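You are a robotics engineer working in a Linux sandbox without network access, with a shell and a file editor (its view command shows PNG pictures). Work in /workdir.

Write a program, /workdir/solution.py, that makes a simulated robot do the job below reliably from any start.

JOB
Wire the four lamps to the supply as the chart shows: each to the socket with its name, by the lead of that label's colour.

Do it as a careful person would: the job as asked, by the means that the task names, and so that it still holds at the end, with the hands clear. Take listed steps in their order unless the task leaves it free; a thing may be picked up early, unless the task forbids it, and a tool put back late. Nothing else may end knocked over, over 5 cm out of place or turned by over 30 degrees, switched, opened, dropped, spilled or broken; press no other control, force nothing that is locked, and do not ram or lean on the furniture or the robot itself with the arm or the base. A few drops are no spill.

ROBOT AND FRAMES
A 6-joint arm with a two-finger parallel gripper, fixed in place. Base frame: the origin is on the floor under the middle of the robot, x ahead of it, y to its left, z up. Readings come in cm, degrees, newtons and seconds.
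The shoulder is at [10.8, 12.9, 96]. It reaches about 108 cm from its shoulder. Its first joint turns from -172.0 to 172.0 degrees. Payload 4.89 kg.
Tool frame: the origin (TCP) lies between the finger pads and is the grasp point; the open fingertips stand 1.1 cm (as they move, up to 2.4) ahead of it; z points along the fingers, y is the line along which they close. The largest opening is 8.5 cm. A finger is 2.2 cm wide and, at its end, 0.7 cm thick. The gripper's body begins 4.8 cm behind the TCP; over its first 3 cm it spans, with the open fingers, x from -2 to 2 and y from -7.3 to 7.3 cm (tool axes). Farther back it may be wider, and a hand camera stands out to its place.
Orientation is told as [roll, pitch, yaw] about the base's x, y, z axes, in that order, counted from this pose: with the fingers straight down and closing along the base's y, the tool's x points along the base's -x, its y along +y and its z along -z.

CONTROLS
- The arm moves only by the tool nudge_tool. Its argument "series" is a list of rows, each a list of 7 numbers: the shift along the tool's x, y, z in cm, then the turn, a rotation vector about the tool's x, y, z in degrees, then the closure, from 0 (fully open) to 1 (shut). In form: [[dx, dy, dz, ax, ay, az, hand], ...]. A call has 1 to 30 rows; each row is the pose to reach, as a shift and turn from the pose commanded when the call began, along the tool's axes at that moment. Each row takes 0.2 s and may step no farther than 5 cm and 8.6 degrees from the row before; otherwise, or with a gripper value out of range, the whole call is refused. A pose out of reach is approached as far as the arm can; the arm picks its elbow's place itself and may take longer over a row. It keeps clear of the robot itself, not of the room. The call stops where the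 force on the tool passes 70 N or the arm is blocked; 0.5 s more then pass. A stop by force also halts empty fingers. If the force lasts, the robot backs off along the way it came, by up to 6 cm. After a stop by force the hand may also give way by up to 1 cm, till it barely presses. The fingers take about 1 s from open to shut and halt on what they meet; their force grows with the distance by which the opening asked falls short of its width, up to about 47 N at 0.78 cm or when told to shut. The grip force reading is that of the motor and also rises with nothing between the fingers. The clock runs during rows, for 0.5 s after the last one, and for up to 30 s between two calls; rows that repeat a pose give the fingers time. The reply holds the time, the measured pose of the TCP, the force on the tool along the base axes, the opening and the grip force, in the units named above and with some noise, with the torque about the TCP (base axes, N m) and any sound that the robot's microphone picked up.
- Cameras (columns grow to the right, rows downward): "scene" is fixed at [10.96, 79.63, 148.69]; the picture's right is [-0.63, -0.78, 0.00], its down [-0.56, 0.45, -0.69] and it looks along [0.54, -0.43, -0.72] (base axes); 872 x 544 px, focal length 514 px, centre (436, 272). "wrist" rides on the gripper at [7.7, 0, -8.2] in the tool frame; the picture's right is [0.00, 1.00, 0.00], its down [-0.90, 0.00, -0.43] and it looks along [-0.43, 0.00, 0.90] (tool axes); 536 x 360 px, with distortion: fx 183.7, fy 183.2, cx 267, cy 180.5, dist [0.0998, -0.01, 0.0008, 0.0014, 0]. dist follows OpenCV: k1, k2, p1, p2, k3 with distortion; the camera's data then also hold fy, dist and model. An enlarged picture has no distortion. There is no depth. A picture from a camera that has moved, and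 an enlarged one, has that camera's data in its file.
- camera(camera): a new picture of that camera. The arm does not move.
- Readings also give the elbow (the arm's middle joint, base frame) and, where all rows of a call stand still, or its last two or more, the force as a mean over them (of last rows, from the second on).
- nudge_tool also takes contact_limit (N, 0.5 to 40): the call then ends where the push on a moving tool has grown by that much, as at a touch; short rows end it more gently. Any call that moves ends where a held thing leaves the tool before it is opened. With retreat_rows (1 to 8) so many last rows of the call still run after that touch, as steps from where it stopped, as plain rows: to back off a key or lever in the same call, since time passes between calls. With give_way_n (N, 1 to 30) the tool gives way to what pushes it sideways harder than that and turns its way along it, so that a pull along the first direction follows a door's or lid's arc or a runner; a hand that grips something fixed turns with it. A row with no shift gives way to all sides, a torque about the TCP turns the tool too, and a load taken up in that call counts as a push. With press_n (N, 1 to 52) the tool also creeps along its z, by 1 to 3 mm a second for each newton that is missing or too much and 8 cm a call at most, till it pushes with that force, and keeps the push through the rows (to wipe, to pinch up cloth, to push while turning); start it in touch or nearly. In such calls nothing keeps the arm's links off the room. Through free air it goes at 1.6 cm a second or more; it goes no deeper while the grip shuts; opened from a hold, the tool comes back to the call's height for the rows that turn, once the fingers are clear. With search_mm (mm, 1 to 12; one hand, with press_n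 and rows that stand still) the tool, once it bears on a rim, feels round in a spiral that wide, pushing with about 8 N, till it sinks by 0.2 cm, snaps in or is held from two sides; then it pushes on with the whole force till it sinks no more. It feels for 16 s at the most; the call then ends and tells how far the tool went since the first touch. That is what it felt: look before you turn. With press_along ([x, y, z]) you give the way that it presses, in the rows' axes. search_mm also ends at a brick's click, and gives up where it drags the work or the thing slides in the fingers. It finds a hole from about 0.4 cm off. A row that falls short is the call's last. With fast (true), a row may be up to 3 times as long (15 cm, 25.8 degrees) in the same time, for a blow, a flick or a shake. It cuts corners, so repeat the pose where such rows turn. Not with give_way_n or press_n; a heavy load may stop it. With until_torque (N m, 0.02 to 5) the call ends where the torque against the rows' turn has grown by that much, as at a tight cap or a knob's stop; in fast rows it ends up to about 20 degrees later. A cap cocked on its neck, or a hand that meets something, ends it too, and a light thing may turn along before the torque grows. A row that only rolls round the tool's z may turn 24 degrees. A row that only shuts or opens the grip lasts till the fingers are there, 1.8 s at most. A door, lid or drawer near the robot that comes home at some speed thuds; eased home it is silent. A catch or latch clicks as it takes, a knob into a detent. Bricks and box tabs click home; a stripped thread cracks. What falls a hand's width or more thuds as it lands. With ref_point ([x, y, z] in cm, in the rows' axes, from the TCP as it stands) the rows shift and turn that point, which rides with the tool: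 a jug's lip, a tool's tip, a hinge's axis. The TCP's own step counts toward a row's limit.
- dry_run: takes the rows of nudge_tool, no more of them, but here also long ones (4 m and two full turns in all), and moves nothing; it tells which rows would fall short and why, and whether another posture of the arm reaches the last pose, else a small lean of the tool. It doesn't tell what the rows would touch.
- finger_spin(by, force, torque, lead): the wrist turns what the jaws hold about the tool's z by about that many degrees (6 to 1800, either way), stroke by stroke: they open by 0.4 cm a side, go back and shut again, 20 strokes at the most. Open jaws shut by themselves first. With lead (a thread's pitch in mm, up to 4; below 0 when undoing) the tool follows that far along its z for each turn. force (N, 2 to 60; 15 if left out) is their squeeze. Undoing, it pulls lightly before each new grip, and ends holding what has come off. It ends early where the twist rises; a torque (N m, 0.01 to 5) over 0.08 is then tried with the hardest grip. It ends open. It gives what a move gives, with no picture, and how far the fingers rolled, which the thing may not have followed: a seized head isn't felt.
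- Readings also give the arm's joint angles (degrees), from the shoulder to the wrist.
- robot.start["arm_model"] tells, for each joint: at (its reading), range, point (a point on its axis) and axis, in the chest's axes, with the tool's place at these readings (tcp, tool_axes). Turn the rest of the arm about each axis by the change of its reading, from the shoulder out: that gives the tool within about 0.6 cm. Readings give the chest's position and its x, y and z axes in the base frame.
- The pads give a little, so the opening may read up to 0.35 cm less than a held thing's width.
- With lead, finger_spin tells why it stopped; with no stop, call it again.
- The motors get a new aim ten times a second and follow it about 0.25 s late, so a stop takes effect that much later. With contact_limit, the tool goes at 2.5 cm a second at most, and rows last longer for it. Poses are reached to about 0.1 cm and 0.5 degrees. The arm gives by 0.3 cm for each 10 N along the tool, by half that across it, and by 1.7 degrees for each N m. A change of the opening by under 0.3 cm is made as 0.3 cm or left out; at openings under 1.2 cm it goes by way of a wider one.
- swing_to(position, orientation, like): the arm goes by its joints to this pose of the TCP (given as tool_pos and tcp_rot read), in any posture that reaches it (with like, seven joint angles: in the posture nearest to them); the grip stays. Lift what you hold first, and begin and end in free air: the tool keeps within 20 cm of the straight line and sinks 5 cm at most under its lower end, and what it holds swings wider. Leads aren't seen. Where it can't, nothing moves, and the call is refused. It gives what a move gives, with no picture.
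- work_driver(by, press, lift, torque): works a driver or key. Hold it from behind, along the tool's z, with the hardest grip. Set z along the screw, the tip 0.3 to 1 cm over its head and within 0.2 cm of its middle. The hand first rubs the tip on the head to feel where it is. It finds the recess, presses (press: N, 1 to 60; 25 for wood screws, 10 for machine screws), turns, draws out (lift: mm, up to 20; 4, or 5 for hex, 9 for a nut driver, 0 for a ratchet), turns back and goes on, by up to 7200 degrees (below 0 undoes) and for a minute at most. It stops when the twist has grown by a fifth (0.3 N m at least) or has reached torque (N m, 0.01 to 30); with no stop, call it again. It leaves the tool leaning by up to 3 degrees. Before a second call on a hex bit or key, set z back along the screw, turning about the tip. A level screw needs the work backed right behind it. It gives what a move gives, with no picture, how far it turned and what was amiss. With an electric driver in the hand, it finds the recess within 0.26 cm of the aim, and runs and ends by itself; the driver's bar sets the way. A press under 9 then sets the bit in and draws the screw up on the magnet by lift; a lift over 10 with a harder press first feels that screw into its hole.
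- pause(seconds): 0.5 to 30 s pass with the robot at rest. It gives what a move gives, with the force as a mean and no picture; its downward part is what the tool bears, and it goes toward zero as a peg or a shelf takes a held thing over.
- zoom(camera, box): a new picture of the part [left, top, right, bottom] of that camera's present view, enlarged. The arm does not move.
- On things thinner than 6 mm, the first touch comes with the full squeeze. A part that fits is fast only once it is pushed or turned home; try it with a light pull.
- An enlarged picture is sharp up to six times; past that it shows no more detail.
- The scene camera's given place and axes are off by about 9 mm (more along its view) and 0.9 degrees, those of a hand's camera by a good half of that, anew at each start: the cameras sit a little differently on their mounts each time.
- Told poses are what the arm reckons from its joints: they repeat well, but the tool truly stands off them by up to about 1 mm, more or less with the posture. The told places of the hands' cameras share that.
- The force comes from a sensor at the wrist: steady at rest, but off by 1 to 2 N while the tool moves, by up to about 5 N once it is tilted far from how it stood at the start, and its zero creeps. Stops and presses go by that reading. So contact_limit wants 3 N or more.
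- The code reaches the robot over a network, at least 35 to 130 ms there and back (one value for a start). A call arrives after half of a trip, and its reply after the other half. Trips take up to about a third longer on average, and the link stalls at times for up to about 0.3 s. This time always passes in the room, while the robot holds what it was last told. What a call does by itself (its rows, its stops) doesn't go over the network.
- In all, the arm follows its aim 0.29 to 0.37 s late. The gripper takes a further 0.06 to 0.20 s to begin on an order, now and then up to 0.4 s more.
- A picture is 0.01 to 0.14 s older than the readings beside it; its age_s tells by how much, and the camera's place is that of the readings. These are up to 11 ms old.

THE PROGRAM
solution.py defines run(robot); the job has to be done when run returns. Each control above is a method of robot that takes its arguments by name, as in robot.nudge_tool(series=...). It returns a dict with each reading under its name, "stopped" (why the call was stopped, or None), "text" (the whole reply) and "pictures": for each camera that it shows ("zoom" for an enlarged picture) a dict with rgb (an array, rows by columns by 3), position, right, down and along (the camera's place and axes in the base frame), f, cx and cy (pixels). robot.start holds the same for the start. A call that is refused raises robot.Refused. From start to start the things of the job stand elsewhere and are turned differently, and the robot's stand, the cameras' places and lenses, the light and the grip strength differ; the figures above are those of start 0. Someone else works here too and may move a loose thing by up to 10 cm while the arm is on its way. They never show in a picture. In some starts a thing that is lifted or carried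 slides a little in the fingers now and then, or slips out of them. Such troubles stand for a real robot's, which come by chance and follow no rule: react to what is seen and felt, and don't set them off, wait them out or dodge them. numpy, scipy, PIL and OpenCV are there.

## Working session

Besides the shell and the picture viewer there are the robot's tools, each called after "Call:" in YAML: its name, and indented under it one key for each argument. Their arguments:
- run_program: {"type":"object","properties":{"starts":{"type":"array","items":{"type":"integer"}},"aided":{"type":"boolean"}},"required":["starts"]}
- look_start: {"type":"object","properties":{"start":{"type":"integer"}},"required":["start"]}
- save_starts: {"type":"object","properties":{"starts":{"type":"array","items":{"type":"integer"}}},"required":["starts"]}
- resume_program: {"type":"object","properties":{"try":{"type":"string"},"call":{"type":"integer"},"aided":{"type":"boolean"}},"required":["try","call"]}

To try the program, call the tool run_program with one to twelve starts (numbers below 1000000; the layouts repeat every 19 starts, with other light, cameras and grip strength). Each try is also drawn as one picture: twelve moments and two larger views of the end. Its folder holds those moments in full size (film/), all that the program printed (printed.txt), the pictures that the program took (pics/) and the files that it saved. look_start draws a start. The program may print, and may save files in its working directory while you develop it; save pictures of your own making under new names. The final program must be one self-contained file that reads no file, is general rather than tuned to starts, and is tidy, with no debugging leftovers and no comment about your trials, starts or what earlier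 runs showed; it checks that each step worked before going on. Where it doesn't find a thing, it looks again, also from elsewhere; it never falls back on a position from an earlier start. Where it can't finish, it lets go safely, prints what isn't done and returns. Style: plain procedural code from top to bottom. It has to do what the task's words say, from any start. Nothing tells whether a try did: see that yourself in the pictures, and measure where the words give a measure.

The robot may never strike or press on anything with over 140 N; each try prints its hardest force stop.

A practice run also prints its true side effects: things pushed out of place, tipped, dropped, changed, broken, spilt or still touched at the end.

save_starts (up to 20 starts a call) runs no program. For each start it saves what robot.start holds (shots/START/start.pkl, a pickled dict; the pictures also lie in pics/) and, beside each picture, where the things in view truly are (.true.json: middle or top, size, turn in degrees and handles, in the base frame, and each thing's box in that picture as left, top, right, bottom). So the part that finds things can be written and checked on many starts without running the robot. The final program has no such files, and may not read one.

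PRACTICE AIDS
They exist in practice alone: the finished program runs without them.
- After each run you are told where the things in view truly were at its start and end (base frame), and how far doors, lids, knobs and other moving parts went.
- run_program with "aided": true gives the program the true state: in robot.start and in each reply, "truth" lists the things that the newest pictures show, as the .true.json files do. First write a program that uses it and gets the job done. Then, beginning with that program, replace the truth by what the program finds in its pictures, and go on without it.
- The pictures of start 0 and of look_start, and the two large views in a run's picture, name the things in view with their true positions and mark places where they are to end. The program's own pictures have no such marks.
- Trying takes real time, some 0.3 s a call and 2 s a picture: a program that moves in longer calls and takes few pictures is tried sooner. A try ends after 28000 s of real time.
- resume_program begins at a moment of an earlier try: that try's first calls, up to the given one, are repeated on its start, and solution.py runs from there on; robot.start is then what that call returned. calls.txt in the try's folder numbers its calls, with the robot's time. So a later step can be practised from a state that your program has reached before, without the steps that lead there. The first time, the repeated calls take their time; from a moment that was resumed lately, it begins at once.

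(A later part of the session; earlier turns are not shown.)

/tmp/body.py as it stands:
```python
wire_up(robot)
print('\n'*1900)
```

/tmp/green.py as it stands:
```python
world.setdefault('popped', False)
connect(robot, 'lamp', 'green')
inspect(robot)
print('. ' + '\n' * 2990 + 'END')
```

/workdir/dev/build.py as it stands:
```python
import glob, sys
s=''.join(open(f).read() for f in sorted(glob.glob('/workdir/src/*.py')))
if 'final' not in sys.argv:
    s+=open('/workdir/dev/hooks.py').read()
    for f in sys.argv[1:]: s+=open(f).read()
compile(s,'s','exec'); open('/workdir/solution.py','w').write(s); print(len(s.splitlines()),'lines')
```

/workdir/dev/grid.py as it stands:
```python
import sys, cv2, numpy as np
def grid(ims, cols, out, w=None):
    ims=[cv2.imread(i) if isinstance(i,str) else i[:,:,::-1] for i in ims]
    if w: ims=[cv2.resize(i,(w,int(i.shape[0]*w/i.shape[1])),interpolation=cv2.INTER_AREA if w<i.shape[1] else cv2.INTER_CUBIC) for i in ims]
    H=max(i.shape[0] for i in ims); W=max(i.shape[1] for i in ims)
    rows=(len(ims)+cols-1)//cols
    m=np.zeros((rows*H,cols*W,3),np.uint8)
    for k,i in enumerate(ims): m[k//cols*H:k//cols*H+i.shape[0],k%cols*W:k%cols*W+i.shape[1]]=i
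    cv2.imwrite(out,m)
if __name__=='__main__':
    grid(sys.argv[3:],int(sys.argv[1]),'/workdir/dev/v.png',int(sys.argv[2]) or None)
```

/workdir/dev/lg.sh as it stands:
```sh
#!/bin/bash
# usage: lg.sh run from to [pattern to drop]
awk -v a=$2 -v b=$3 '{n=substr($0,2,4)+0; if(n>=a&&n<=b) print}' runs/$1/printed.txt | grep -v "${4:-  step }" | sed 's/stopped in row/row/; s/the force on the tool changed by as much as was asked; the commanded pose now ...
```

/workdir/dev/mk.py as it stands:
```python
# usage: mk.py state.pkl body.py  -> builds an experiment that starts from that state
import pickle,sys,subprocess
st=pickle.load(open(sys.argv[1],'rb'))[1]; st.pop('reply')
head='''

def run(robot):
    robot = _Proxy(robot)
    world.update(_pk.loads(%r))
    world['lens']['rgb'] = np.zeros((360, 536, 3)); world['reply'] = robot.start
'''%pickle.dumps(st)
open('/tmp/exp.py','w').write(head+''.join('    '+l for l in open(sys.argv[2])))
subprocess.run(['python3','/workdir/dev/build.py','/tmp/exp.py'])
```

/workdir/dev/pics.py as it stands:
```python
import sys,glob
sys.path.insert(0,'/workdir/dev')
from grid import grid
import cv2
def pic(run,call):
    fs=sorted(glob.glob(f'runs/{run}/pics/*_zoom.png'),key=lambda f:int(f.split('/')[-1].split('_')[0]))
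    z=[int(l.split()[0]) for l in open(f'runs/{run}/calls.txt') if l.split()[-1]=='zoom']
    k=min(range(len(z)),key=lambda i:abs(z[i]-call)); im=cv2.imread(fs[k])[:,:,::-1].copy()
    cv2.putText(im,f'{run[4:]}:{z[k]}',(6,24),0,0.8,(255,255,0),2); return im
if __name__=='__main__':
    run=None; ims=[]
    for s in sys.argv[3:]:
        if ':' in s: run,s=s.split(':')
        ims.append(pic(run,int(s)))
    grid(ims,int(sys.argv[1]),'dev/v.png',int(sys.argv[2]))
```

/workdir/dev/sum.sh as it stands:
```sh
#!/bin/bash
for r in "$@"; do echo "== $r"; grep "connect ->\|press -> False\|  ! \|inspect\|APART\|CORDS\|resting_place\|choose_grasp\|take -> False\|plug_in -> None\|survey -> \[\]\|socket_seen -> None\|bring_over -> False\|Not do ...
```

```bash
cd /workdir && dev/lg.sh 039_start111 0 200 | grep -v "step\|    fit" | cut -c1-180; sed "s/'lamp', 'green'/'supply', 'green'/" /tmp/green.py > /tmp/green2.py;  python3 dev/mk.py runs/036_start111/d0367_connect.pkl /tmp/green2.py
```

```text
[   0  295.0] connect ======= lamp green
[   3  296.4] survey -> [[17.9, 10.1]] 
[   9  303.4] plug_in -> [17.38 10.17  1.45] head 22 down 27 roll 90 (2.3s)
[   9  303.4] choose_grasp -> None 
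[  16  322.3] draw_out -> APART [19.28  5.55  1.45] 0 
[  22  330.8] plug_in -> [19.23  5.73  1.27] head 35 down 20 roll 88 (2.0s)
[  22  330.8] choose_grasp -> fit False cost 0.5 w 1.4 open 3.0 held [0.26 0.   1.45] a 10.0 yaw -0.0 gap 0.30 
[  22  330.8] connect -> ======= lamp green True (7.1s)
[  26  335.6] inspect -> open [('supply', 'green'), ('supply', 'yellow'), ('lamp', 'yellow'), ('supply', 'blue'), ('lamp', 'blue')] (1.0s)
. 







































































































































































































































































































































































































































































































































































































































































































































































































































































































































































































































































































































































































































































































































































































































































































































































































































































































































































































































































































































































































































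





































































































































































































































































































































































































































































































































































































































































































































































































































































































































































































































































END
1691 lines
```

Call:
resume_program:
  try: "036_start111"
  call: 160

```text
start 111: the program ran to its end; ended at 522 s after 136 calls; force stops 0; side effects: none; picture: runs/040_start111/film.png
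truly, at the start (base frame, cm): blue test lead middle [38.2, 69.1, 74.3]; blue plug middle [28.1, 61.2, 74.7], turned -41.0 degrees; blue plug middle [31.7, 58.0, 74.7], turned -41.0 degrees; red test lead middle [40.5, 58.7, 74.3]; red plug middle [33.7, 47.8, 74.7], turned -21.0 degrees; red plug middle [38.2, 46.1, 74.7], turned -21.0 degrees; green test lead middle [88.9, 35.4, 76.0]; green plug middle [77.2, 30.8, 74.7], turned -53.0 degrees; green plug middle [80.1, 27.0, 74.7], turned -53.0 degrees; yellow test lead middle [87.6, 25.8, 74.3]; yellow plug middle [81.4, 14.6, 74.7], turned -18.0 degrees; yellow plug middle [85.9, 13.0, 74.7], turned -18.0 degrees
truly, at the end (base frame, cm): blue test lead middle [38.2, 69.1, 74.3]; blue plug middle [28.1, 61.2, 74.7], turned -41.0 degrees; blue plug middle [31.7, 58.0, 74.7], turned -41.0 degrees; red test lead middle [61.0, 49.9, 86.1]; red plug middle [51.3, 42.8, 79.5], turned -45.0 degrees; red plug middle [69.3, 42.5, 78.7], turned -44.0 degrees; green test lead middle [61.7, 38.1, 87.6]; green plug middle [64.0, 30.1, 79.5], turned 135.0 degrees; green plug middle [63.6, 48.1, 78.7], turned -46.0 degrees; yellow test lead middle [87.6, 25.8, 74.3]; yellow plug middle [81.4, 14.6, 74.7], turned -18.0 degrees; yellow plug middle [85.9, 13.0, 74.7], turned -18.0 degrees; wiring chart middle [88.2, 55.7, 87.3], turned -41.0 degrees














































































































































































































































































































































































































































































































































































































































































































































































































































































































































































































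

















































































































































































































































































































































































































































































































































































































































































































































































































































































































































































































































































































































































































































































































































































































































































































































































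END
```

```bash
cd /workdir && rm -rf dev/src_bak6 && cp -r src dev/src_bak6 && python3 dev/build.py
```

```text
1681 lines
```

Call:
run_program:
  starts: [112,113,114,115,116,117,118,119,120,124,130]
  aided: false

```text
start 112: the program ran to its end; ended at 942 s after 480 calls; force stops 0; side effects: none; picture: runs/041_start112/film.png
truly, at the start (base frame, cm): blue test lead middle [27.2, 82.5, 74.3]; blue plug middle [22.0, 70.8, 74.7], turned -13.0 degrees; blue plug middle [26.6, 69.7, 74.7], turned -13.0 degrees; red test lead middle [37.4, 72.4, 74.3]; red plug middle [28.4, 63.1, 74.7], turned -33.0 degrees; red plug middle [32.5, 60.5, 74.7], turned -33.0 degrees; green test lead middle [61.7, 22.3, 74.4]; green plug middle [50.0, 16.0, 74.7], turned -33.0 degrees; green plug middle [54.0, 13.4, 74.7], turned -33.0 degrees; yellow test lead middle [70.8, 15.6, 74.3]; yellow plug middle [66.6, 3.5, 74.7], turned -9.0 degrees; yellow plug middle [71.3, 2.7, 74.7], turned -9.0 degrees; wiring chart middle [78.3, 59.0, 87.3], turned -29.0 degrees
truly, at the end (base frame, cm): blue test lead middle [56.3, 38.3, 85.6]; blue plug middle [64.4, 33.2, 78.7], turned -45.0 degrees; blue plug middle [49.2, 30.8, 79.5], turned -45.0 degrees; red test lead middle [51.2, 46.6, 82.8]; red plug middle [40.7, 39.3, 79.5], turned -46.0 degrees; red plug middle [58.7, 38.9, 78.7], turned -44.0 degrees; green test lead middle [60.7, 36.4, 83.8]; green plug middle [53.0, 44.5, 78.7], turned -46.0 degrees; green plug middle [53.4, 26.5, 79.5], turned -44.0 degrees; yellow test lead middle [52.6, 41.9, 85.0]; yellow plug middle [44.9, 35.0, 79.5], turned -44.0 degrees; yellow plug middle [47.4, 50.2, 78.7], turned -46.0 degrees






























































































































































































































































































































































































































































































































































































































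
























































































































































































































































































































































































































































































































































































































































































































































































































































































































































































































































































































































































































































































































































































































































































































































































































































































































































































































































































































































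END open: []

start 113: the program ran to its end; ended at 1011 s after 497 calls; force stops 0; side effects: none; picture: runs/041_start113/film.png
truly, at the start (base frame, cm): blue test lead middle [40.2, 84.1, 74.3]; blue plug middle [28.8, 78.1, 74.7], turned -52.0 degrees; blue plug middle [31.8, 74.4, 74.7], turned -52.0 degrees; red test lead middle [54.1, 78.4, 74.3]; red plug middle [44.6, 69.8, 74.7], turned -37.0 degrees; red plug middle [48.4, 66.9, 74.7], turned -37.0 degrees; green test lead middle [66.4, 36.2, 74.3]; green plug middle [53.9, 32.9, 74.7], turned -33.0 degrees; green plug middle [58.0, 30.3, 74.7], turned -33.0 degrees; yellow test lead middle [78.7, 27.9, 74.3]; yellow plug middle [66.9, 22.8, 74.7], turned -56.0 degrees; yellow plug middle [69.6, 18.8, 74.7], turned -56.0 degrees
truly, at the end (base frame, cm): blue test lead middle [63.4, 52.3, 85.3]; blue plug middle [71.5, 47.4, 78.7], turned -45.0 degrees; blue plug middle [56.2, 44.9, 79.5], turned -44.0 degrees; red test lead middle [58.4, 60.7, 82.8]; red plug middle [47.8, 53.4, 79.5], turned -45.0 degrees; red plug middle [65.8, 53.0, 78.7], turned -43.0 degrees; green test lead middle [67.1, 47.5, 80.7]; green plug middle [60.1, 58.7, 78.7], turned -45.0 degrees; green plug middle [60.4, 40.7, 79.5], turned -45.0 degrees; yellow test lead middle [59.7, 56.1, 84.7]; yellow plug middle [52.0, 49.2, 79.5], turned -44.0 degrees; yellow plug middle [54.5, 64.3, 78.7], turned -45.0 degrees















































































































































































































































































































































































































































































































































































































































































































































































































































































































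







































































































































































































































































































































































































































































































































































































































































































































































































































































































































































































































































































































































































































































































































































































































































































































































































































































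END open: []

start 114: the program ran to its end; ended at 912 s after 458 calls; force stops 0; side effects: none; picture: runs/041_start114/film.png
truly, at the start (base frame, cm): blue test lead middle [44.8, 64.2, 74.3]; blue plug middle [32.5, 60.3, 74.7], turned -62.0 degrees; blue plug middle [34.8, 56.1, 74.7], turned -62.0 degrees; red test lead middle [58.2, 64.2, 74.3]; red plug middle [47.3, 58.2, 74.7], turned -36.0 degrees; red plug middle [51.2, 55.4, 74.7], turned -36.0 degrees; green test lead middle [85.2, 26.1, 74.3]; green plug middle [73.8, 20.1, 74.7], turned -51.0 degrees; green plug middle [76.8, 16.3, 74.7], turned -51.0 degrees; yellow test lead middle [97.7, 15.3, 74.3]; yellow plug middle [87.8, 7.1, 74.7], turned -40.0 degrees; yellow plug middle [91.5, 4.1, 74.7], turned -40.0 degrees
truly, at the end (base frame, cm): blue test lead middle [66.8, 34.7, 85.5]; blue plug middle [75.0, 29.7, 78.7], turned -45.0 degrees; blue plug middle [59.8, 27.2, 79.5], turned -45.0 degrees; red test lead middle [63.4, 42.2, 82.7]; red plug middle [51.3, 35.7, 79.5], turned -46.0 degrees; red plug middle [69.3, 35.4, 78.7], turned -43.0 degrees; green test lead middle [71.4, 33.5, 83.5]; green plug middle [63.6, 41.0, 78.7], turned -47.0 degrees; green plug middle [64.0, 23.0, 79.5], turned -44.0 degrees; yellow test lead middle [63.1, 38.5, 85.0]; yellow plug middle [55.5, 31.5, 79.5], turned -45.0 degrees; yellow plug middle [58.0, 46.6, 78.7], turned -46.0 degrees


















































































































































































































































































































































































































































































































































































































































































































































































































































































































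




































































































































































































































































































































































































































































































































































































































































































































































































































































































































































































































































































































































































































































































































































































































































































































































































































































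END open: []

start 115: the program ran to its end; ended at 963 s after 502 calls; force stops 0; side effects: none; picture: runs/041_start115/film.png
truly, at the start (base frame, cm): blue test lead middle [34.6, 74.3, 74.3]; blue plug middle [22.5, 69.8, 74.7], turned -59.0 degrees; blue plug middle [25.0, 65.7, 74.7], turned -59.0 degrees; red test lead middle [44.5, 72.0, 74.3]; red plug middle [33.4, 65.5, 74.7], turned -49.0 degrees; red plug middle [36.5, 61.9, 74.7], turned -49.0 degrees; green test lead middle [75.4, 40.3, 74.3]; green plug middle [66.7, 30.3, 74.7], turned -15.0 degrees; green plug middle [71.4, 29.1, 74.7], turned -15.0 degrees; yellow test lead middle [80.3, 20.6, 74.3]; yellow plug middle [69.0, 14.4, 74.7], turned -51.0 degrees; yellow plug middle [72.1, 10.7, 74.7], turned -51.0 degrees
truly, at the end (base frame, cm): blue test lead middle [59.7, 49.0, 85.2]; blue plug middle [67.9, 43.9, 78.7], turned -45.0 degrees; blue plug middle [52.7, 41.4, 79.5], turned -45.0 degrees; red test lead middle [54.6, 57.3, 82.5]; red plug middle [44.2, 49.9, 79.5], turned -45.0 degrees; red plug middle [62.2, 49.5, 78.7], turned -44.0 degrees; green test lead middle [64.2, 47.2, 83.5]; green plug middle [56.5, 55.2, 78.7], turned -46.0 degrees; green plug middle [56.9, 37.2, 79.5], turned -43.0 degrees; yellow test lead middle [56.2, 52.6, 84.6]; yellow plug middle [48.4, 45.6, 79.5], turned -44.0 degrees; yellow plug middle [50.9, 60.8, 78.7], turned -46.0 degrees
















































































































































































































































































































































































































































































































































































































































































































































































































































































































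






































































































































































































































































































































































































































































































































































































































































































































































































































































































































































































































































































































































































































































































































































































































































































































































































































































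END open: []

start 116: the program ran to its end; ended at 1080 s after 534 calls; force stops 0; side effects: none; picture: runs/041_start116/film.png
truly, at the start (base frame, cm): blue test lead middle [26.5, 83.2, 74.3]; blue plug middle [18.7, 73.0, 74.7], turned -26.0 degrees; blue plug middle [23.0, 70.9, 74.7], turned -26.0 degrees; red test lead middle [43.8, 65.6, 74.3]; red plug middle [33.7, 58.3, 74.7], turned -51.0 degrees; red plug middle [36.8, 54.6, 74.7], turned -51.0 degrees; green test lead middle [61.1, 28.2, 74.3]; green plug middle [50.9, 19.8, 74.7], turned -15.0 degrees; green plug middle [55.5, 18.5, 74.7], turned -15.0 degrees; yellow test lead middle [82.4, 25.9, 74.3]; yellow plug middle [78.2, 13.8, 74.7], turned -9.0 degrees; yellow plug middle [82.9, 13.1, 74.7], turned -9.0 degrees
truly, at the end (base frame, cm): blue test lead middle [53.2, 40.7, 87.5]; blue plug middle [60.8, 36.8, 78.7], turned -45.0 degrees; blue plug middle [45.6, 34.3, 79.5], turned -45.0 degrees; red test lead middle [47.4, 50.1, 83.0]; red plug middle [37.1, 42.8, 79.5], turned -46.0 degrees; red plug middle [55.1, 42.4, 78.7], turned -44.0 degrees; green test lead middle [55.4, 35.6, 83.3]; green plug middle [49.5, 48.1, 78.7], turned -47.0 degrees; green plug middle [49.8, 30.0, 79.5], turned -45.0 degrees; yellow test lead middle [48.2, 45.7, 86.8]; yellow plug middle [41.4, 38.6, 79.5], turned -45.0 degrees; yellow plug middle [43.8, 53.7, 78.7], turned -45.0 degrees

















































































































































































































































































































































































































































































































































































































































































































































































































































































































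





































































































































































































































































































































































































































































































































































































































































































































































































































































































































































































































































































































































































































































































































































































































































































































































































































































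END open: []

start 117: the program ran to its end; ended at 793 s after 422 calls; force stops 0; side effects: none; picture: runs/041_start117/film.png
truly, at the start (base frame, cm): blue test lead middle [47.1, 73.5, 74.3]; blue plug middle [38.2, 64.2, 74.7], turned -33.0 degrees; blue plug middle [42.2, 61.6, 74.7], turned -33.0 degrees; red test lead middle [46.0, 59.3, 74.3]; red plug middle [35.6, 51.4, 74.7], turned -35.0 degrees; red plug middle [39.5, 48.6, 74.7], turned -35.0 degrees; green test lead middle [80.5, 28.9, 74.3]; green plug middle [72.3, 19.0, 74.7], turned -29.0 degrees; green plug middle [76.5, 16.7, 74.7], turned -29.0 degrees; yellow test lead middle [100.3, 17.9, 74.3]; yellow plug middle [87.6, 16.1, 74.7], turned -71.0 degrees; yellow plug middle [89.1, 11.6, 74.7], turned -71.0 degrees
truly, at the end (base frame, cm): blue test lead middle [66.9, 41.7, 85.6]; blue plug middle [75.0, 36.8, 78.7], turned -45.0 degrees; blue plug middle [59.8, 34.3, 79.5], turned -45.0 degrees; red test lead middle [62.1, 50.1, 83.5]; red plug middle [51.3, 42.8, 79.5], turned -46.0 degrees; red plug middle [69.3, 42.4, 78.7], turned -44.0 degrees; green test lead middle [71.1, 40.9, 84.1]; green plug middle [63.6, 48.1, 78.7], turned -47.0 degrees; green plug middle [64.0, 30.1, 79.5], turned -45.0 degrees; yellow test lead middle [62.8, 46.2, 84.4]; yellow plug middle [55.5, 38.6, 79.5], turned -46.0 degrees; yellow plug middle [58.0, 53.7, 78.7], turned -45.0 degrees















































































































































































































































































































































































































































































































































































































































































































































































































































































































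







































































































































































































































































































































































































































































































































































































































































































































































































































































































































































































































































































































































































































































































































































































































































































































































































































































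END open: []

start 118: the program ran to its end; ended at 880 s after 448 calls; force stops 0; side effects: none; picture: runs/041_start118/film.png
truly, at the start (base frame, cm): blue test lead middle [28.6, 80.5, 74.3]; blue plug middle [19.2, 71.7, 74.7], turned -36.0 degrees; blue plug middle [23.1, 68.9, 74.7], turned -36.0 degrees; red test lead middle [26.9, 63.4, 74.3]; red plug middle [19.5, 52.9, 74.7], turned -25.0 degrees; red plug middle [23.8, 50.9, 74.7], turned -25.0 degrees; green test lead middle [58.8, 33.0, 74.3]; green plug middle [47.5, 25.9, 74.7], turned -30.0 degrees; green plug middle [51.7, 23.5, 74.7], turned -30.0 degrees; yellow test lead middle [74.8, 30.6, 74.3]; yellow plug middle [63.5, 24.6, 74.7], turned -51.0 degrees; yellow plug middle [66.5, 20.8, 74.7], turned -51.0 degrees
truly, at the end (base frame, cm): blue test lead middle [53.4, 48.1, 86.8]; blue plug middle [60.8, 43.8, 78.7], turned -45.0 degrees; blue plug middle [45.6, 41.4, 79.5], turned -45.0 degrees; red test lead middle [47.4, 57.2, 82.5]; red plug middle [37.2, 49.9, 79.5], turned -46.0 degrees; red plug middle [55.1, 49.5, 78.7], turned -45.0 degrees; green test lead middle [57.2, 47.0, 83.4]; green plug middle [49.5, 55.2, 78.7], turned -47.0 degrees; green plug middle [49.9, 37.1, 79.5], turned -44.0 degrees; yellow test lead middle [48.4, 52.9, 86.3]; yellow plug middle [41.4, 45.6, 79.5], turned -45.0 degrees; yellow plug middle [43.8, 60.8, 78.7], turned -46.0 degrees
















































































































































































































































































































































































































































































































































































































































































































































































































































































































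






































































































































































































































































































































































































































































































































































































































































































































































































































































































































































































































































































































































































































































































































































































































































































































































































































































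END open: []

start 119: the program ran to its end; ended at 875 s after 467 calls; force stops 0; side effects: none; picture: runs/041_start119/film.png
truly, at the start (base frame, cm): blue test lead middle [44.7, 73.7, 74.4]; blue plug middle [31.9, 73.7, 74.7], turned -80.0 degrees; blue plug middle [32.8, 69.0, 74.7], turned -80.0 degrees; red test lead middle [49.9, 73.1, 74.3]; red plug middle [38.8, 66.7, 74.8], turned -48.0 degrees; red plug middle [41.9, 62.9, 74.7], turned -53.0 degrees; green test lead middle [83.4, 39.8, 74.5]; green plug middle [71.6, 34.3, 74.7], turned -53.0 degrees; green plug middle [74.3, 30.9, 74.8], turned -59.0 degrees; yellow test lead middle [82.5, 34.3, 74.5]; yellow plug middle [78.9, 22.3, 74.7], turned -6.0 degrees; yellow plug middle [83.7, 21.2, 74.7], turned -6.0 degrees
truly, at the end (base frame, cm): blue test lead middle [58.2, 49.3, 85.2]; blue plug middle [71.4, 47.4, 78.7], turned -45.0 degrees; blue plug middle [56.2, 44.9, 79.5], turned -45.0 degrees; red test lead middle [55.6, 58.0, 86.0]; red plug middle [47.8, 53.4, 79.5], turned -45.0 degrees; red plug middle [65.7, 53.1, 78.7], turned -43.0 degrees; green test lead middle [60.9, 47.5, 83.1]; green plug middle [60.1, 58.7, 78.7], turned -47.0 degrees; green plug middle [60.4, 40.7, 79.5], turned -44.0 degrees; yellow test lead middle [57.6, 52.4, 84.6]; yellow plug middle [52.0, 49.2, 79.6], turned -45.0 degrees; yellow plug middle [54.4, 64.4, 78.7], turned -46.0 degrees


















































































































































































































































































































































































































































































































































































































































































































































































































































































































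




































































































































































































































































































































































































































































































































































































































































































































































































































































































































































































































































































































































































































































































































































































































































































































































































































































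END open: []

start 120: the program ran to its end; ended at 805 s after 404 calls; force stops 0; side effects: none; picture: runs/041_start120/film.png
truly, at the start (base frame, cm): blue test lead middle [35.8, 83.5, 74.3]; blue plug middle [25.3, 76.0, 74.7], turned -43.0 degrees; blue plug middle [28.8, 72.7, 74.7], turned -43.0 degrees; red test lead middle [54.1, 81.7, 74.3]; red plug middle [43.0, 75.4, 74.7], turned -50.0 degrees; red plug middle [46.1, 71.7, 74.7], turned -50.0 degrees; green test lead middle [75.1, 38.5, 74.3]; green plug middle [63.6, 32.6, 74.7], turned -52.0 degrees; green plug middle [66.6, 28.9, 74.7], turned -52.0 degrees; yellow test lead middle [83.7, 29.0, 74.3]; yellow plug middle [72.6, 22.5, 74.7], turned -49.0 degrees; yellow plug middle [75.8, 18.9, 74.7], turned -49.0 degrees
truly, at the end (base frame, cm): blue test lead middle [59.7, 56.0, 85.5]; blue plug middle [67.9, 50.9, 78.7], turned -45.0 degrees; blue plug middle [52.7, 48.5, 79.5], turned -45.0 degrees; red test lead middle [54.4, 62.7, 85.6]; red plug middle [62.2, 56.6, 78.7], turned -43.0 degrees; red plug middle [44.2, 57.0, 79.5], turned -44.0 degrees; green test lead middle [63.7, 54.8, 84.5]; green plug middle [56.5, 62.2, 78.7], turned -46.0 degrees; green plug middle [56.9, 44.2, 79.5], turned -44.0 degrees; yellow test lead middle [55.6, 60.5, 85.2]; yellow plug middle [48.4, 52.7, 79.5], turned -44.0 degrees; yellow plug middle [50.9, 67.9, 78.7], turned -45.0 degrees
















































































































































































































































































































































































































































































































































































































































































































































































































































































































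






































































































































































































































































































































































































































































































































































































































































































































































































































































































































































































































































































































































































































































































































































































































































































































































































































































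END open: []

start 124: the program ran to its end; ended at 940 s after 479 calls; force stops 0; side effects: none; picture: runs/041_start124/film.png
truly, at the start (base frame, cm): blue test lead middle [44.1, 76.4, 74.4]; blue plug middle [30.9, 77.7, 74.7], turned -84.0 degrees; blue plug middle [32.1, 73.1, 74.7], turned -87.0 degrees; red test lead middle [44.2, 70.2, 74.5]; red plug middle [38.0, 58.8, 74.7], turned -19.0 degrees; red plug middle [42.7, 57.5, 74.7], turned -18.0 degrees; green test lead middle [86.4, 31.5, 74.4]; green plug middle [73.4, 30.5, 74.7], turned -80.0 degrees; green plug middle [74.9, 26.0, 74.7], turned -73.0 degrees; yellow test lead middle [93.7, 25.9, 74.4]; yellow plug middle [83.6, 18.1, 74.7], turned -45.0 degrees; yellow plug middle [87.0, 14.8, 74.7], turned -42.0 degrees
truly, at the end (base frame, cm): blue test lead middle [61.3, 43.0, 87.3]; blue plug middle [71.4, 40.3, 78.7], turned -45.0 degrees; blue plug middle [56.2, 37.9, 79.5], turned 136.0 degrees; red test lead middle [58.1, 49.0, 87.4]; red plug middle [47.8, 46.3, 79.5], turned -45.0 degrees; red plug middle [65.8, 46.0, 78.7], turned -44.0 degrees; green test lead middle [66.6, 44.5, 84.9]; green plug middle [60.1, 51.7, 78.7], turned -47.0 degrees; green plug middle [60.4, 33.6, 79.5], turned -44.0 degrees; yellow test lead middle [58.6, 45.3, 84.9]; yellow plug middle [52.0, 42.1, 79.5], turned -46.0 degrees; yellow plug middle [54.4, 57.3, 78.7], turned -46.0 degrees
















































































































































































































































































































































































































































































































































































































































































































































































































































































































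






































































































































































































































































































































































































































































































































































































































































































































































































































































































































































































































































































































































































































































































































































































































































































































































































































































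END open: []

start 130: the program ran to its end; ended at 850 s after 441 calls; force stops 0; side effects: none; picture: runs/041_start130/film.png
truly, at the start (base frame, cm): blue test lead middle [38.2, 69.1, 74.3]; blue plug middle [28.1, 61.2, 74.7], turned -41.0 degrees; blue plug middle [31.7, 58.0, 74.7], turned -41.0 degrees; red test lead middle [40.5, 58.7, 74.3]; red plug middle [33.7, 47.8, 74.7], turned -21.0 degrees; red plug middle [38.2, 46.1, 74.7], turned -21.0 degrees; green test lead middle [88.9, 35.4, 76.0]; green plug middle [77.2, 30.8, 74.7], turned -53.0 degrees; green plug middle [80.1, 27.0, 74.7], turned -53.0 degrees; yellow test lead middle [87.6, 25.8, 74.3]; yellow plug middle [81.4, 14.6, 74.7], turned -18.0 degrees; yellow plug middle [85.9, 13.0, 74.7], turned -18.0 degrees
truly, at the end (base frame, cm): blue test lead middle [67.4, 40.9, 87.2]; blue plug middle [74.9, 36.8, 78.7], turned -45.0 degrees; blue plug middle [59.8, 34.3, 79.5], turned -45.0 degrees; red test lead middle [61.5, 50.1, 82.8]; red plug middle [51.3, 42.8, 79.5], turned -45.0 degrees; red plug middle [69.3, 42.5, 78.7], turned -44.0 degrees; green test lead middle [71.2, 41.4, 83.1]; green plug middle [63.6, 48.1, 78.7], turned -46.0 degrees; green plug middle [64.0, 30.1, 79.5], turned -44.0 degrees; yellow test lead middle [62.5, 45.8, 86.6]; yellow plug middle [55.5, 38.6, 79.5], turned -44.0 degrees; yellow plug middle [58.0, 53.7, 78.7], turned -46.0 degrees
















































































































































































































































































































































































































































































































































































































































































































































































































































































































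






































































































































































































































































































































































































































































































































































































































































































































































































































































































































































































































































































































































































































































































































































































































































































































































































































































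END open: []
```

```bash
cd /workdir && dev/sum.sh 041_start112 041_start113 041_start114 041_start115 041_start116 041_start117 041_start118 041_start119 041_start120 041_start124 041_start130 2>&1 | sed -e 's/cost [0-9.]* //g' -e 's/LIMIT None //g' -e 's/w 1.8 //g' | cut -c1-420
```

```text
== 041_start112
[ 22] fit False a 10.0 [ 28] rest [-33. -5. 0.72] head 0 [ 39] fit True a 60.0 [ 70] = lamp red True 
[ 77] fit False a 10.0 [ 83] rest [25.5 -9. 0.71] head 30 [ 92] fit True a 60.0 [ 125] = lamp green True 
[ 134] fit True a 54.0 [ 156] press -> False 0.97 [ 186] = supply red True 
[ 193] fit False a 10.0 [ 199] rest [25.5 -5. 0.7] head 30 [ 210] fit True a 54.0 [ 230] press -> False 0.90 [ 244] press -> False 1.01 [ 258] press -> False 0.96 [ 279] ! fell short [ 8.6 -10.24 12.03] for [ 9.03 -11.61 11.96] 0.0 [-16.2, 22.0, 0.0, 159.3, 212.2, 47.2, -48 [ 280] ! fell short [ 8.58 -10.34 12.01] for [ 9.03 -11.61 11.96] 0.0 [-16.4, 21.9, 0.0, 159.4, 212.1, 47.1, -49 [ 283] = supply green True 
[ 292] fit True a 60.0 [ 326] = supply yellow True 
[ 335] fit True a 54.0 [ 370] = lamp yellow True 
[ 379] fit False a 10.0 [ 385] rest [-34.5 -1. 0.73] head 30 [ 396] fit True a 60.0 [ 428] = supply blue True 
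[ 437] fit True a 60.0 [ 471] = lamp blue True 
[ 480] inspect -> open [] 
== 041_start113
[ 22] None [ 29] draw_out -> APART [-17.42 5.27 0.68] 0 [ 35] fit False a 10.0 [ 41] rest [-21. -9. 0.72] head 0 [ 52] fit True a 60.0 [ 84] = lamp red True 
[ 93] fit False a 10.0 [ 99] rest [ 21. -11. 0.73] head 0 [ 110] fit True a 48.0 [ 130] press -> False 0.91 [ 133] rest [36. -5. 0.82] head 90 [ 144] fit True a 60.0 [ 178] = lamp green True 
[ 187] fit True a 54.0 [ 220] = supply red True 
[ 229] fit False a 10.0 [ 235] rest [-27. -7. 0.73] head -30 [ 246] fit True a 60.0 [ 279] = supply green True 
[ 288] fit True a 54.0 [ 320] = supply yellow True 
[ 329] fit True a 54.0 [ 365] = lamp yellow True 
[ 374] fit False a 10.0 [ 380] rest [-19.5 -9. 0.7] head 30 [ 391] fit True a 60.0 [ 423] = supply blue True 
[ 432] fit True a 60.0 [ 448] socket_seen -> None [ 449] cords_at -> CORDS ['green'] [ 461] cords_at -> CORDS ['green'] [ 472] cords_at -> CORDS ['green'] [ 488] = lamp blue True 
[ 497] inspect -> open [] 
== 041_start114
[ 22] fit False a 10.0 [ 28] rest [-25.5 -5. 0.73] head 0 [ 37] fit True a 60.0 [ 71] = lamp red True 
[ 80] fit False a 10.0 [ 86] rest [25.5 -5. 0.7] head 15 [ 97] fit True a 60.0 [ 131] = lamp green True 
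[ 140] fit False a 10.0 [ 146] rest [-28.5 -1. 0.72] head -45 [ 157] fit True a 54.0 [ 188] = supply red True 
[ 197] fit True a 54.0 [ 230] = supply green True 
[ 239] fit False a 10.0 [ 245] rest [19.5 -7. 0.72] head -30 [ 256] fit True a 60.0 [ 286] = supply yellow True 
[ 295] fit False a 10.0 [ 301] rest [28.5 -7. 0.71] head 45 [ 312] fit True a 54.0 [ 346] = lamp yellow True 
[ 355] fit False a 10.0 [ 361] rest [-37.5 -5. 0.72] head -15 [ 372] fit True a 60.0 [ 405] = supply blue True 
[ 414] fit True a 54.0 [ 449] = lamp blue True 
[ 458] inspect -> open [] 
== 041_start115
[ 22] fit False a 10.0 [ 28] rest [-22.5 -5. 0.72] head 0 [ 39] fit True a 60.0 [ 49] rest [-22.5 -9. 0.7] head 0 [ 60] fit True a 60.0 [ 96] = lamp red True 
[ 105] fit False a 10.0 [ 111] rest [25.5 -7. 0.7] head 30 [ 122] fit True a 60.0 [ 155] = lamp green True 
[ 164] fit False a 10.0 [ 170] rest [-28.5 -1. 0.73] head -45 [ 181] fit True a 54.0 [ 215] = supply red True 
[ 224] fit True a 54.0 [ 256] = supply green True 
[ 265] fit True a 60.0 [ 287] press -> False 0.78 [ 315] = supply yellow True 
[ 324] fit True a 54.0 [ 360] = lamp yellow True 
[ 369] fit True a 54.0 [ 390] press -> False 1.00 [ 403] press -> False 0.98 [ 419] press -> False 1.00 [ 449] = supply blue True 
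[ 458] fit True a 60.0 [ 493] = lamp blue True 
[ 502] inspect -> open [] 
== 041_start116
[ 22] None [ 29] draw_out -> APART [-18.15 3.12 0.63] 0 [ 35] fit False a 10.0 [ 41] rest [-24. -7. 0.72] head -15 [ 43] ! row 5: F [0.6, 0.2, 1.0] at [-23.73 -6.51 2.8 ] [ 50] fit True a 60.0 [ 71] press -> False 1.06 [ 96] = lamp red True 
[ 103] fit False a 10.0 [ 109] rest [25.5 -9. 0.71] head 30 [ 118] fit True a 60.0 [ 142] press -> False 1.26 [ 166] = lamp green True 
[ 175] fit True a 54.0 [ 209] = supply red True 
[ 216] fit False a 10.0 [ 222] rest [25.5 -5. 0.74] head 30 [ 233] fit True a 48.0 [ 254] press -> False 1.00 [ 267] press -> False 0.92 [ 284] press -> False 0.99 [ 308] = supply green True 
[ 317] fit False a 10.0 [ 323] rest [39. -5. 0.74] head 15 [ 334] fit True a 60.0 [ 365] = supply yellow True 
[ 374] fit False a 10.0 [ 380] rest [27. -9. 0.71] head 45 [ 389] fit True a 60.0 [ 423] = lamp yellow True 
[ 432] fit False a 10.0 [ 438] rest [-36. -5. 0.72] head 15 [ 449] fit True a 60.0 [ 480] = supply blue True 
[ 489] fit True a 54.0 [ 521] ! row 4: F [-0.1, 1.1, -0.2] w 3.19 at [14.92 -5.62 11.6 ] [ 522] ! row 1: F [0.2, 0.7, -0.2] w 3.19 at [15.01 -6.37 11.6 ] [ 525] = lamp blue True 
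[ 534] inspect -> open [] 
== 041_start117
[ 22] fit True a 60.0 [ 54] = lamp red True 
[ 63] fit True a 54.0 [ 98] = lamp green True 
[ 107] fit True a 54.0 [ 141] = supply red True 
[ 150] fit True a 54.0 [ 181] = supply green True 
[ 190] fit False a 10.0 [ 196] rest [16.5 -7. 0.73] head -45 [ 207] fit True a 60.0 [ 239] = supply yellow True 
[ 248] fit True a 54.0 [ 271] press -> False 1.01 [ 286] press -> False 0.99 [ 312] = lamp yellow True 
[ 321] fit False a 10.0 [ 327] rest [-31.5 -5. 0.73] head 0 [ 338] fit True a 60.0 [ 370] = supply blue True 
[ 379] fit True a 60.0 [ 413] = lamp blue True 
[ 422] inspect -> open [] 
== 041_start118
[ 22] fit True a 60.0 [ 58] = lamp red True 
[ 65] fit False a 10.0 [ 71] rest [25.5 -9. 0.73] head 30 [ 80] fit True a 60.0 [ 111] = lamp green True 
[ 120] fit False a 10.0 [ 126] rest [-28.5 -1. 0.72] head -45 [ 137] fit True a 54.0 [ 168] = supply red True 
[ 175] fit False a 10.0 [ 181] rest [25.5 -5. 0.7] head 30 [ 192] fit True a 48.0 [ 212] press -> False 1.00 [ 236] = supply green True 
[ 245] fit False a 10.0 [ 251] rest [28.5 -5. 0.73] head 0 [ 262] fit True a 60.0 [ 295] = supply yellow True 
[ 304] fit True a 54.0 [ 339] = lamp yellow True 
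[ 348] fit False a 10.0 [ 354] rest [-27. -5. 0.7] head 15 [ 365] fit True a 60.0 [ 397] = supply blue True 
[ 406] fit True a 60.0 [ 439] = lamp blue True 
[ 448] inspect -> open [] 
== 041_start119
[ 22] fit False a 10.0 [ 28] rest [-24. -9. 0.72] head -15 [ 39] fit True a 60.0 [ 64] press -> False 0.98 [ 88] = lamp red True 
[ 97] fit False a 10.0 [ 103] rest [25.5 -9. 0.72] head 15 [ 114] fit True a 60.0 [ 145] = lamp green True 
[ 161] draw_out -> APART [-25.22 -4.04 0.71] 1 [ 167] fit True a 54.0 [ 200] = supply red True 
[ 209] fit True a 60.0 [ 240] = supply green True 
[ 249] fit True a 54.0 [ 269] press -> False 0.95 [ 276] socket_seen -> None [ 283] press -> False 0.96 [ 290] socket_seen -> None [ 297] press -> False 0.96 [ 303] socket_seen -> None [ 324] = supply yellow True 
[ 333] fit True a 60.0 [ 366] ! row 4: F [0.3, -0.2, -0.3] w 3.21 at [-14.32 -2.67 11.84] [ 367] ! row 1: F [0.6, 0.1, -0.9] w 3.21 at [-14.4 -3.23 11.83] [ 370] = lamp yellow True 
[ 379] fit True a 54.0 [ 412] = supply blue True 
[ 421] fit True a 54.0 [ 455] = lamp blue True 
[ 467] inspect -> open [] 
== 041_start120
[ 22] fit False a 10.0 [ 28] rest [-21. -11. 0.73] head 0 [ 39] fit True a 60.0 [ 71] = lamp red True 
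[ 80] fit True a 54.0 [ 112] = lamp green True 
[ 121] fit True w 1.4 a 54.0 [ 151] = supply red True 
[ 160] fit True a 54.0 [ 192] = supply green True 
[ 201] fit False a 10.0 [ 207] rest [22.5 -9. 0.73] head -30 [ 218] fit True a 60.0 [ 251] = supply yellow True 
[ 260] fit True a 54.0 [ 295] = lamp yellow True 
[ 304] fit False a 10.0 [ 310] rest [-39. -7. 0.71] head -45 [ 321] fit True a 60.0 [ 352] = supply blue True 
[ 361] fit True a 54.0 [ 395] = lamp blue True 
[ 404] inspect -> open [] 
== 041_start124
[ 22] fit False a 10.0 [ 28] rest [-21. -5. 0.7] head 15 [ 39] fit True a 60.0 [ 72] = lamp red True 
[ 81] fit False a 10.0 [ 87] rest [21. -7. 0.71] head -15 [ 89] ! row 5: F [-0.6, 0.7, 0.3] w 1.78 at [21.24 -6.45 2.85] [ 98] fit True a 60.0 [ 130] = lamp green True 
[ 139] fit True a 54.0 [ 171] = supply red True 
[ 180] fit True a 54.0 [ 213] = supply green True 
[ 229] draw_out -> APART [33.68 0. 0.64] 5 [ 235] fit True a 54.0 [ 267] = supply yellow True 
[ 276] fit False a 10.0 [ 282] rest [30. 1. 0.71] head 60 [ 283] ! row 3: the held thing left the tool; the commanded pose is now the measured one None F [1.0, 0.4, 0.1] w 0. [ 283] rest [25.5 -9. 0.71] head 45 [ 283] rest [-27. -7. 0.71] head -45 [ 284] ! row 9: F [0.2, 0.3, 1.4] w 0.0 at [29.42 3.59 3.77] [ 293] fit True a 48.0 [ 326] ! row 4: F [3.2, -0.2, -0.5] w 3.18 at [-14.35 -4.01 11.73] [ 327] ! row 1: F [5.
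[ 346] draw_out -> APART [-34.16 6.03 0.66] 14 [ 352] fit True a 54.0 [ 374] press -> False 1.01 [ 387] press -> False 0.95 [ 402] press -> False 0.98 [ 426] = supply blue True 
[ 435] fit True a 54.0 [ 470] = lamp blue True 
[ 479] inspect -> open [] 
== 041_start130
[ 22] fit True a 60.0 [ 55] = lamp red True 
[ 64] None [ 71] draw_out -> APART [17.18 4.91 0.61] 0 [ 77] fit False a 10.0 [ 83] rest [24. -7. 0.7] head 15 [ 94] fit True a 60.0 [ 114] press -> False 0.97 [ 140] = lamp green True 
[ 149] fit True a 54.0 [ 180] = supply red True 
[ 189] fit True a 54.0 [ 220] = supply green True 
[ 229] fit True a 54.0 [ 261] = supply yellow True 
[ 270] fit False a 10.0 [ 276] rest [28.5 -7. 0.71] head 45 [ 287] fit True a 54.0 [ 309] press -> False 0.98 [ 324] press -> False 1.02 [ 349] = lamp yellow True 
[ 358] fit True a 54.0 [ 389] = supply blue True 
[ 398] fit True a 54.0 [ 432] = lamp blue True 
[ 441] inspect -> open [] 
```

View /workdir/runs/041_start119/film.png

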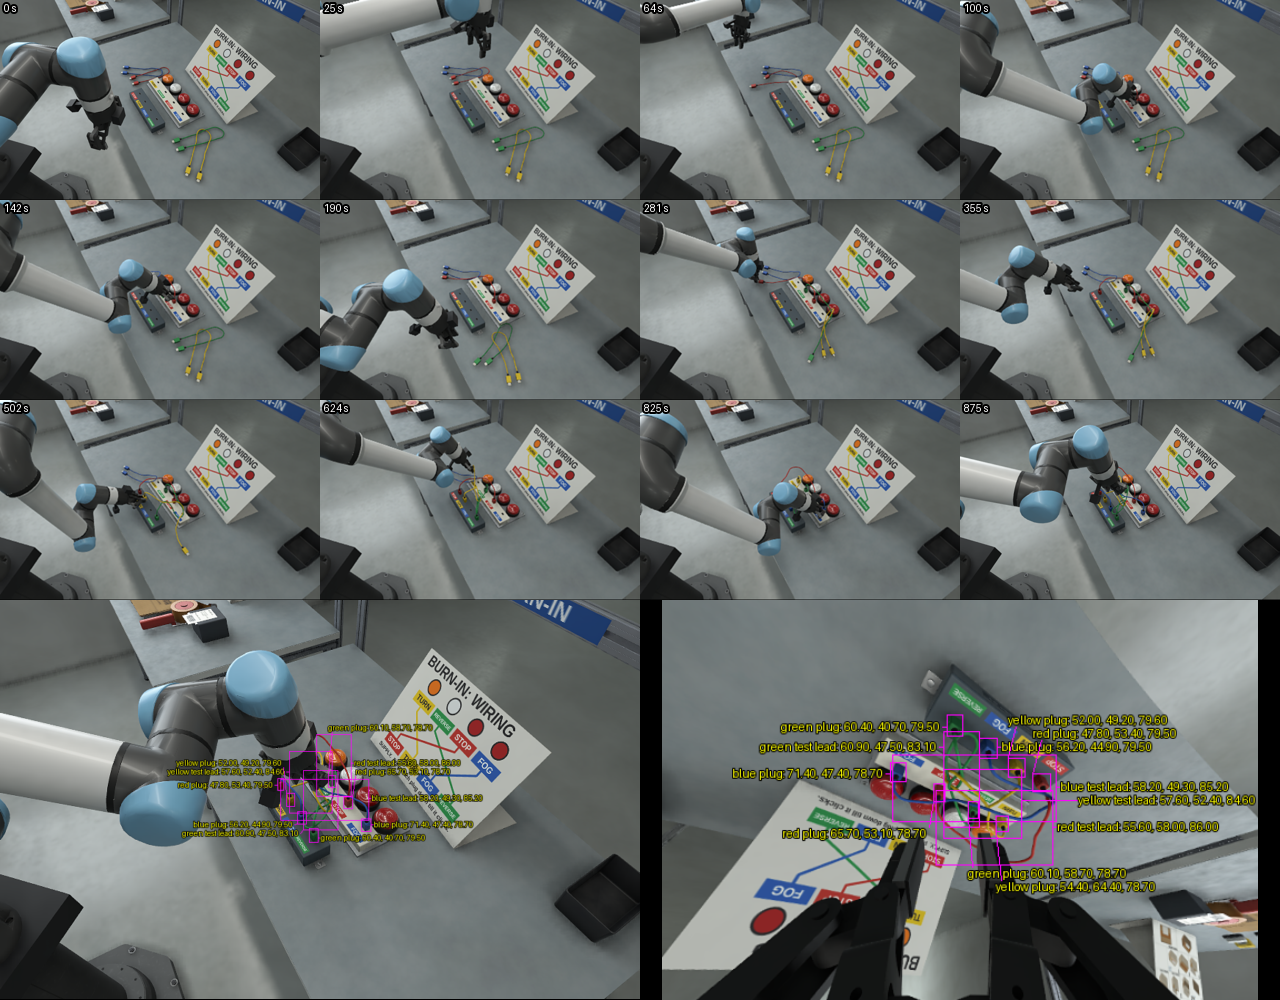

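```bash
cd /workdir && dev/lg.sh 041_start119 252 326 | grep -v "    fit" | cut -c1-170 | tail -62; dev/lg.sh 041_start124 275 295 | grep -v "    fit\|step" | cut -c1-220; python3 dev/pics.py 3 600 041_start119:262 276 303 041_start113:448 460 471
```

```text
[ 254  454.9] take -> True width 1.81 
[ 256  456.2] pose_in_hand -> [-0.29 -0.01  2.09] a 56.3 yaw -0.3 gap 0.24 borne 4.9 est tilt 80.4 
[ 258  475.8] pose_in_hand -> [-0.37 -0.01  2.12] a 34.4 yaw 0.0 gap -0.09 borne 4.0 est tilt 21.8 (1.4s)
[ 258  475.8] bring_over -> True at [-3.01 -1.27 10.66] (1.5s)
[ 263  482.5] pose_in_hand -> [-0.49  0.    2.24] a 36.2 yaw 0.5 gap -0.10 borne 4.8 est tilt 1.9 
[ 263  482.5] socket_seen -> [-0.17 -0.35  0.  ] 
[ 264  483.8] cords_at -> - 
[ 264  483.8] take_aim -> [-0.49  0.    2.24] a 36.2 yaw 0.5 gap -0.10 tip [1.36 0.02 3.6 ] 
[ 265  485.2] line_up -> err [-0.04 -0.    0.05] 0.2 
[ 269  489.9] press -> False 0.95 
[ 271  491.0] pose_in_hand -> [-0.5   0.01  2.23] a 36.4 yaw 0.6 gap -0.10 borne 4.7 est tilt 0.1 
[ 276  496.1] pose_in_hand -> [-0.5   0.    2.23] a 36.2 yaw 0.5 gap -0.11 borne 4.6 est tilt 0.0 (1.3s)
[ 276  496.1] socket_seen -> None 
[ 277  498.5] cords_at -> - 
[ 277  498.5] take_aim -> [-0.5   0.    2.23] a 36.2 yaw 0.5 gap -0.11 tip [1.36 0.02 3.59] (1.4s)
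[ 279  501.6] line_up -> err [-0.   -0.    0.07] 0.2 
[ 283  506.3] press -> False 0.96 
[ 285  507.4] pose_in_hand -> [-0.37  0.01  2.1 ] a 33.6 yaw 0.6 gap -0.10 borne 4.8 est tilt 2.6 (1.5s)
[ 290  514.0] pose_in_hand -> [-0.5   0.    2.23] a 36.4 yaw 0.4 gap -0.11 borne 4.7 est tilt 3.2 (1.3s)
[ 290  514.0] socket_seen -> None 
[ 291  516.2] cords_at -> - 
[ 291  516.2] take_aim -> [-0.5   0.    2.23] a 36.4 yaw 0.4 gap -0.11 tip [1.35 0.02 3.59] (1.3s)
[ 293  519.4] line_up -> err [ 0.01 -0.03 -0.02] 0.4 
[ 297  524.1] press -> False 0.96 
[ 299  525.2] pose_in_hand -> [-0.55 -0.    2.27] a 36.3 yaw 0.4 gap -0.12 borne 4.1 est tilt 0.4 (1.1s)
[ 303  530.0] pose_in_hand -> [-0.52 -0.01  2.24] a 36.3 yaw 0.4 gap -0.12 borne 4.4 est tilt 0.3 (1.1s)
[ 303  530.0] socket_seen -> None 
[ 304  532.1] cords_at -> - 
[ 304  532.1] take_aim -> [-0.52 -0.01  2.24] a 36.3 yaw 0.4 gap -0.12 tip [1.34 0.01 3.6 ] (1.1s)
[ 308  538.6] line_up -> err [-0.01  0.04  0.02] 0.1 
[ 315  546.0]   ! nudge_tool None snap F [-2.4, 0.2, 21.1] w 1.81 at [-2.98 -2.27  6.42]
[ 318  550.9] press -> True 0.11 
[ 324  568.7] come_clear -> at [ -3.2  -11.92  30.08] 
[ 324  568.7] connect -> ======= supply yellow True (11.9s)
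[ 324  568.7] connect ======= lamp yellow
[ 276  518.9] plug_in -> [29.7   6.    0.65] head 96 down -0 roll 1 (1.2s)
[ 276  518.9] choose_grasp -> fit False cost 0.0 w 1.8 open 3.4 held [0.15 0.   2.04] a 10.0 yaw 0.0 gap 0.30 
[ 281  529.7] take -> True width 1.78 
[ 282  531.0] resting_place -> [30.    1.    0.71] head 60 down -0 roll 0 (2.1s)
[ 283  531.0]   ! nudge_tool row 3: the held thing left the tool; the commanded pose is now the measured one None F [1.0, 0.4, 0.1] w 0.0 at [29.44  3.62  6.03]
[ 283  535.0] resting_place -> [25.5  -9.    0.71] head 45 down -0 roll 0 (1.9s)
[ 283  535.0] resting_place -> [-27.    -7.     0.71] head -45 down -0 roll 0 (1.7s)
[ 284  535.0]   ! nudge_tool row 9: LIMIT None F [0.2, 0.3, 1.4] w 0.0 at [29.42  3.59  3.77]
[ 293  554.0] plug_in -> [30.19  4.24  0.61] head 84 down -0 roll 0 (1.8s)
[ 293  554.0] choose_grasp -> fit True cost 2.2 w 1.8 open 3.4 held [-0.33 -0.    2.37] a 48.0 yaw -0.0 gap 0.30 
```

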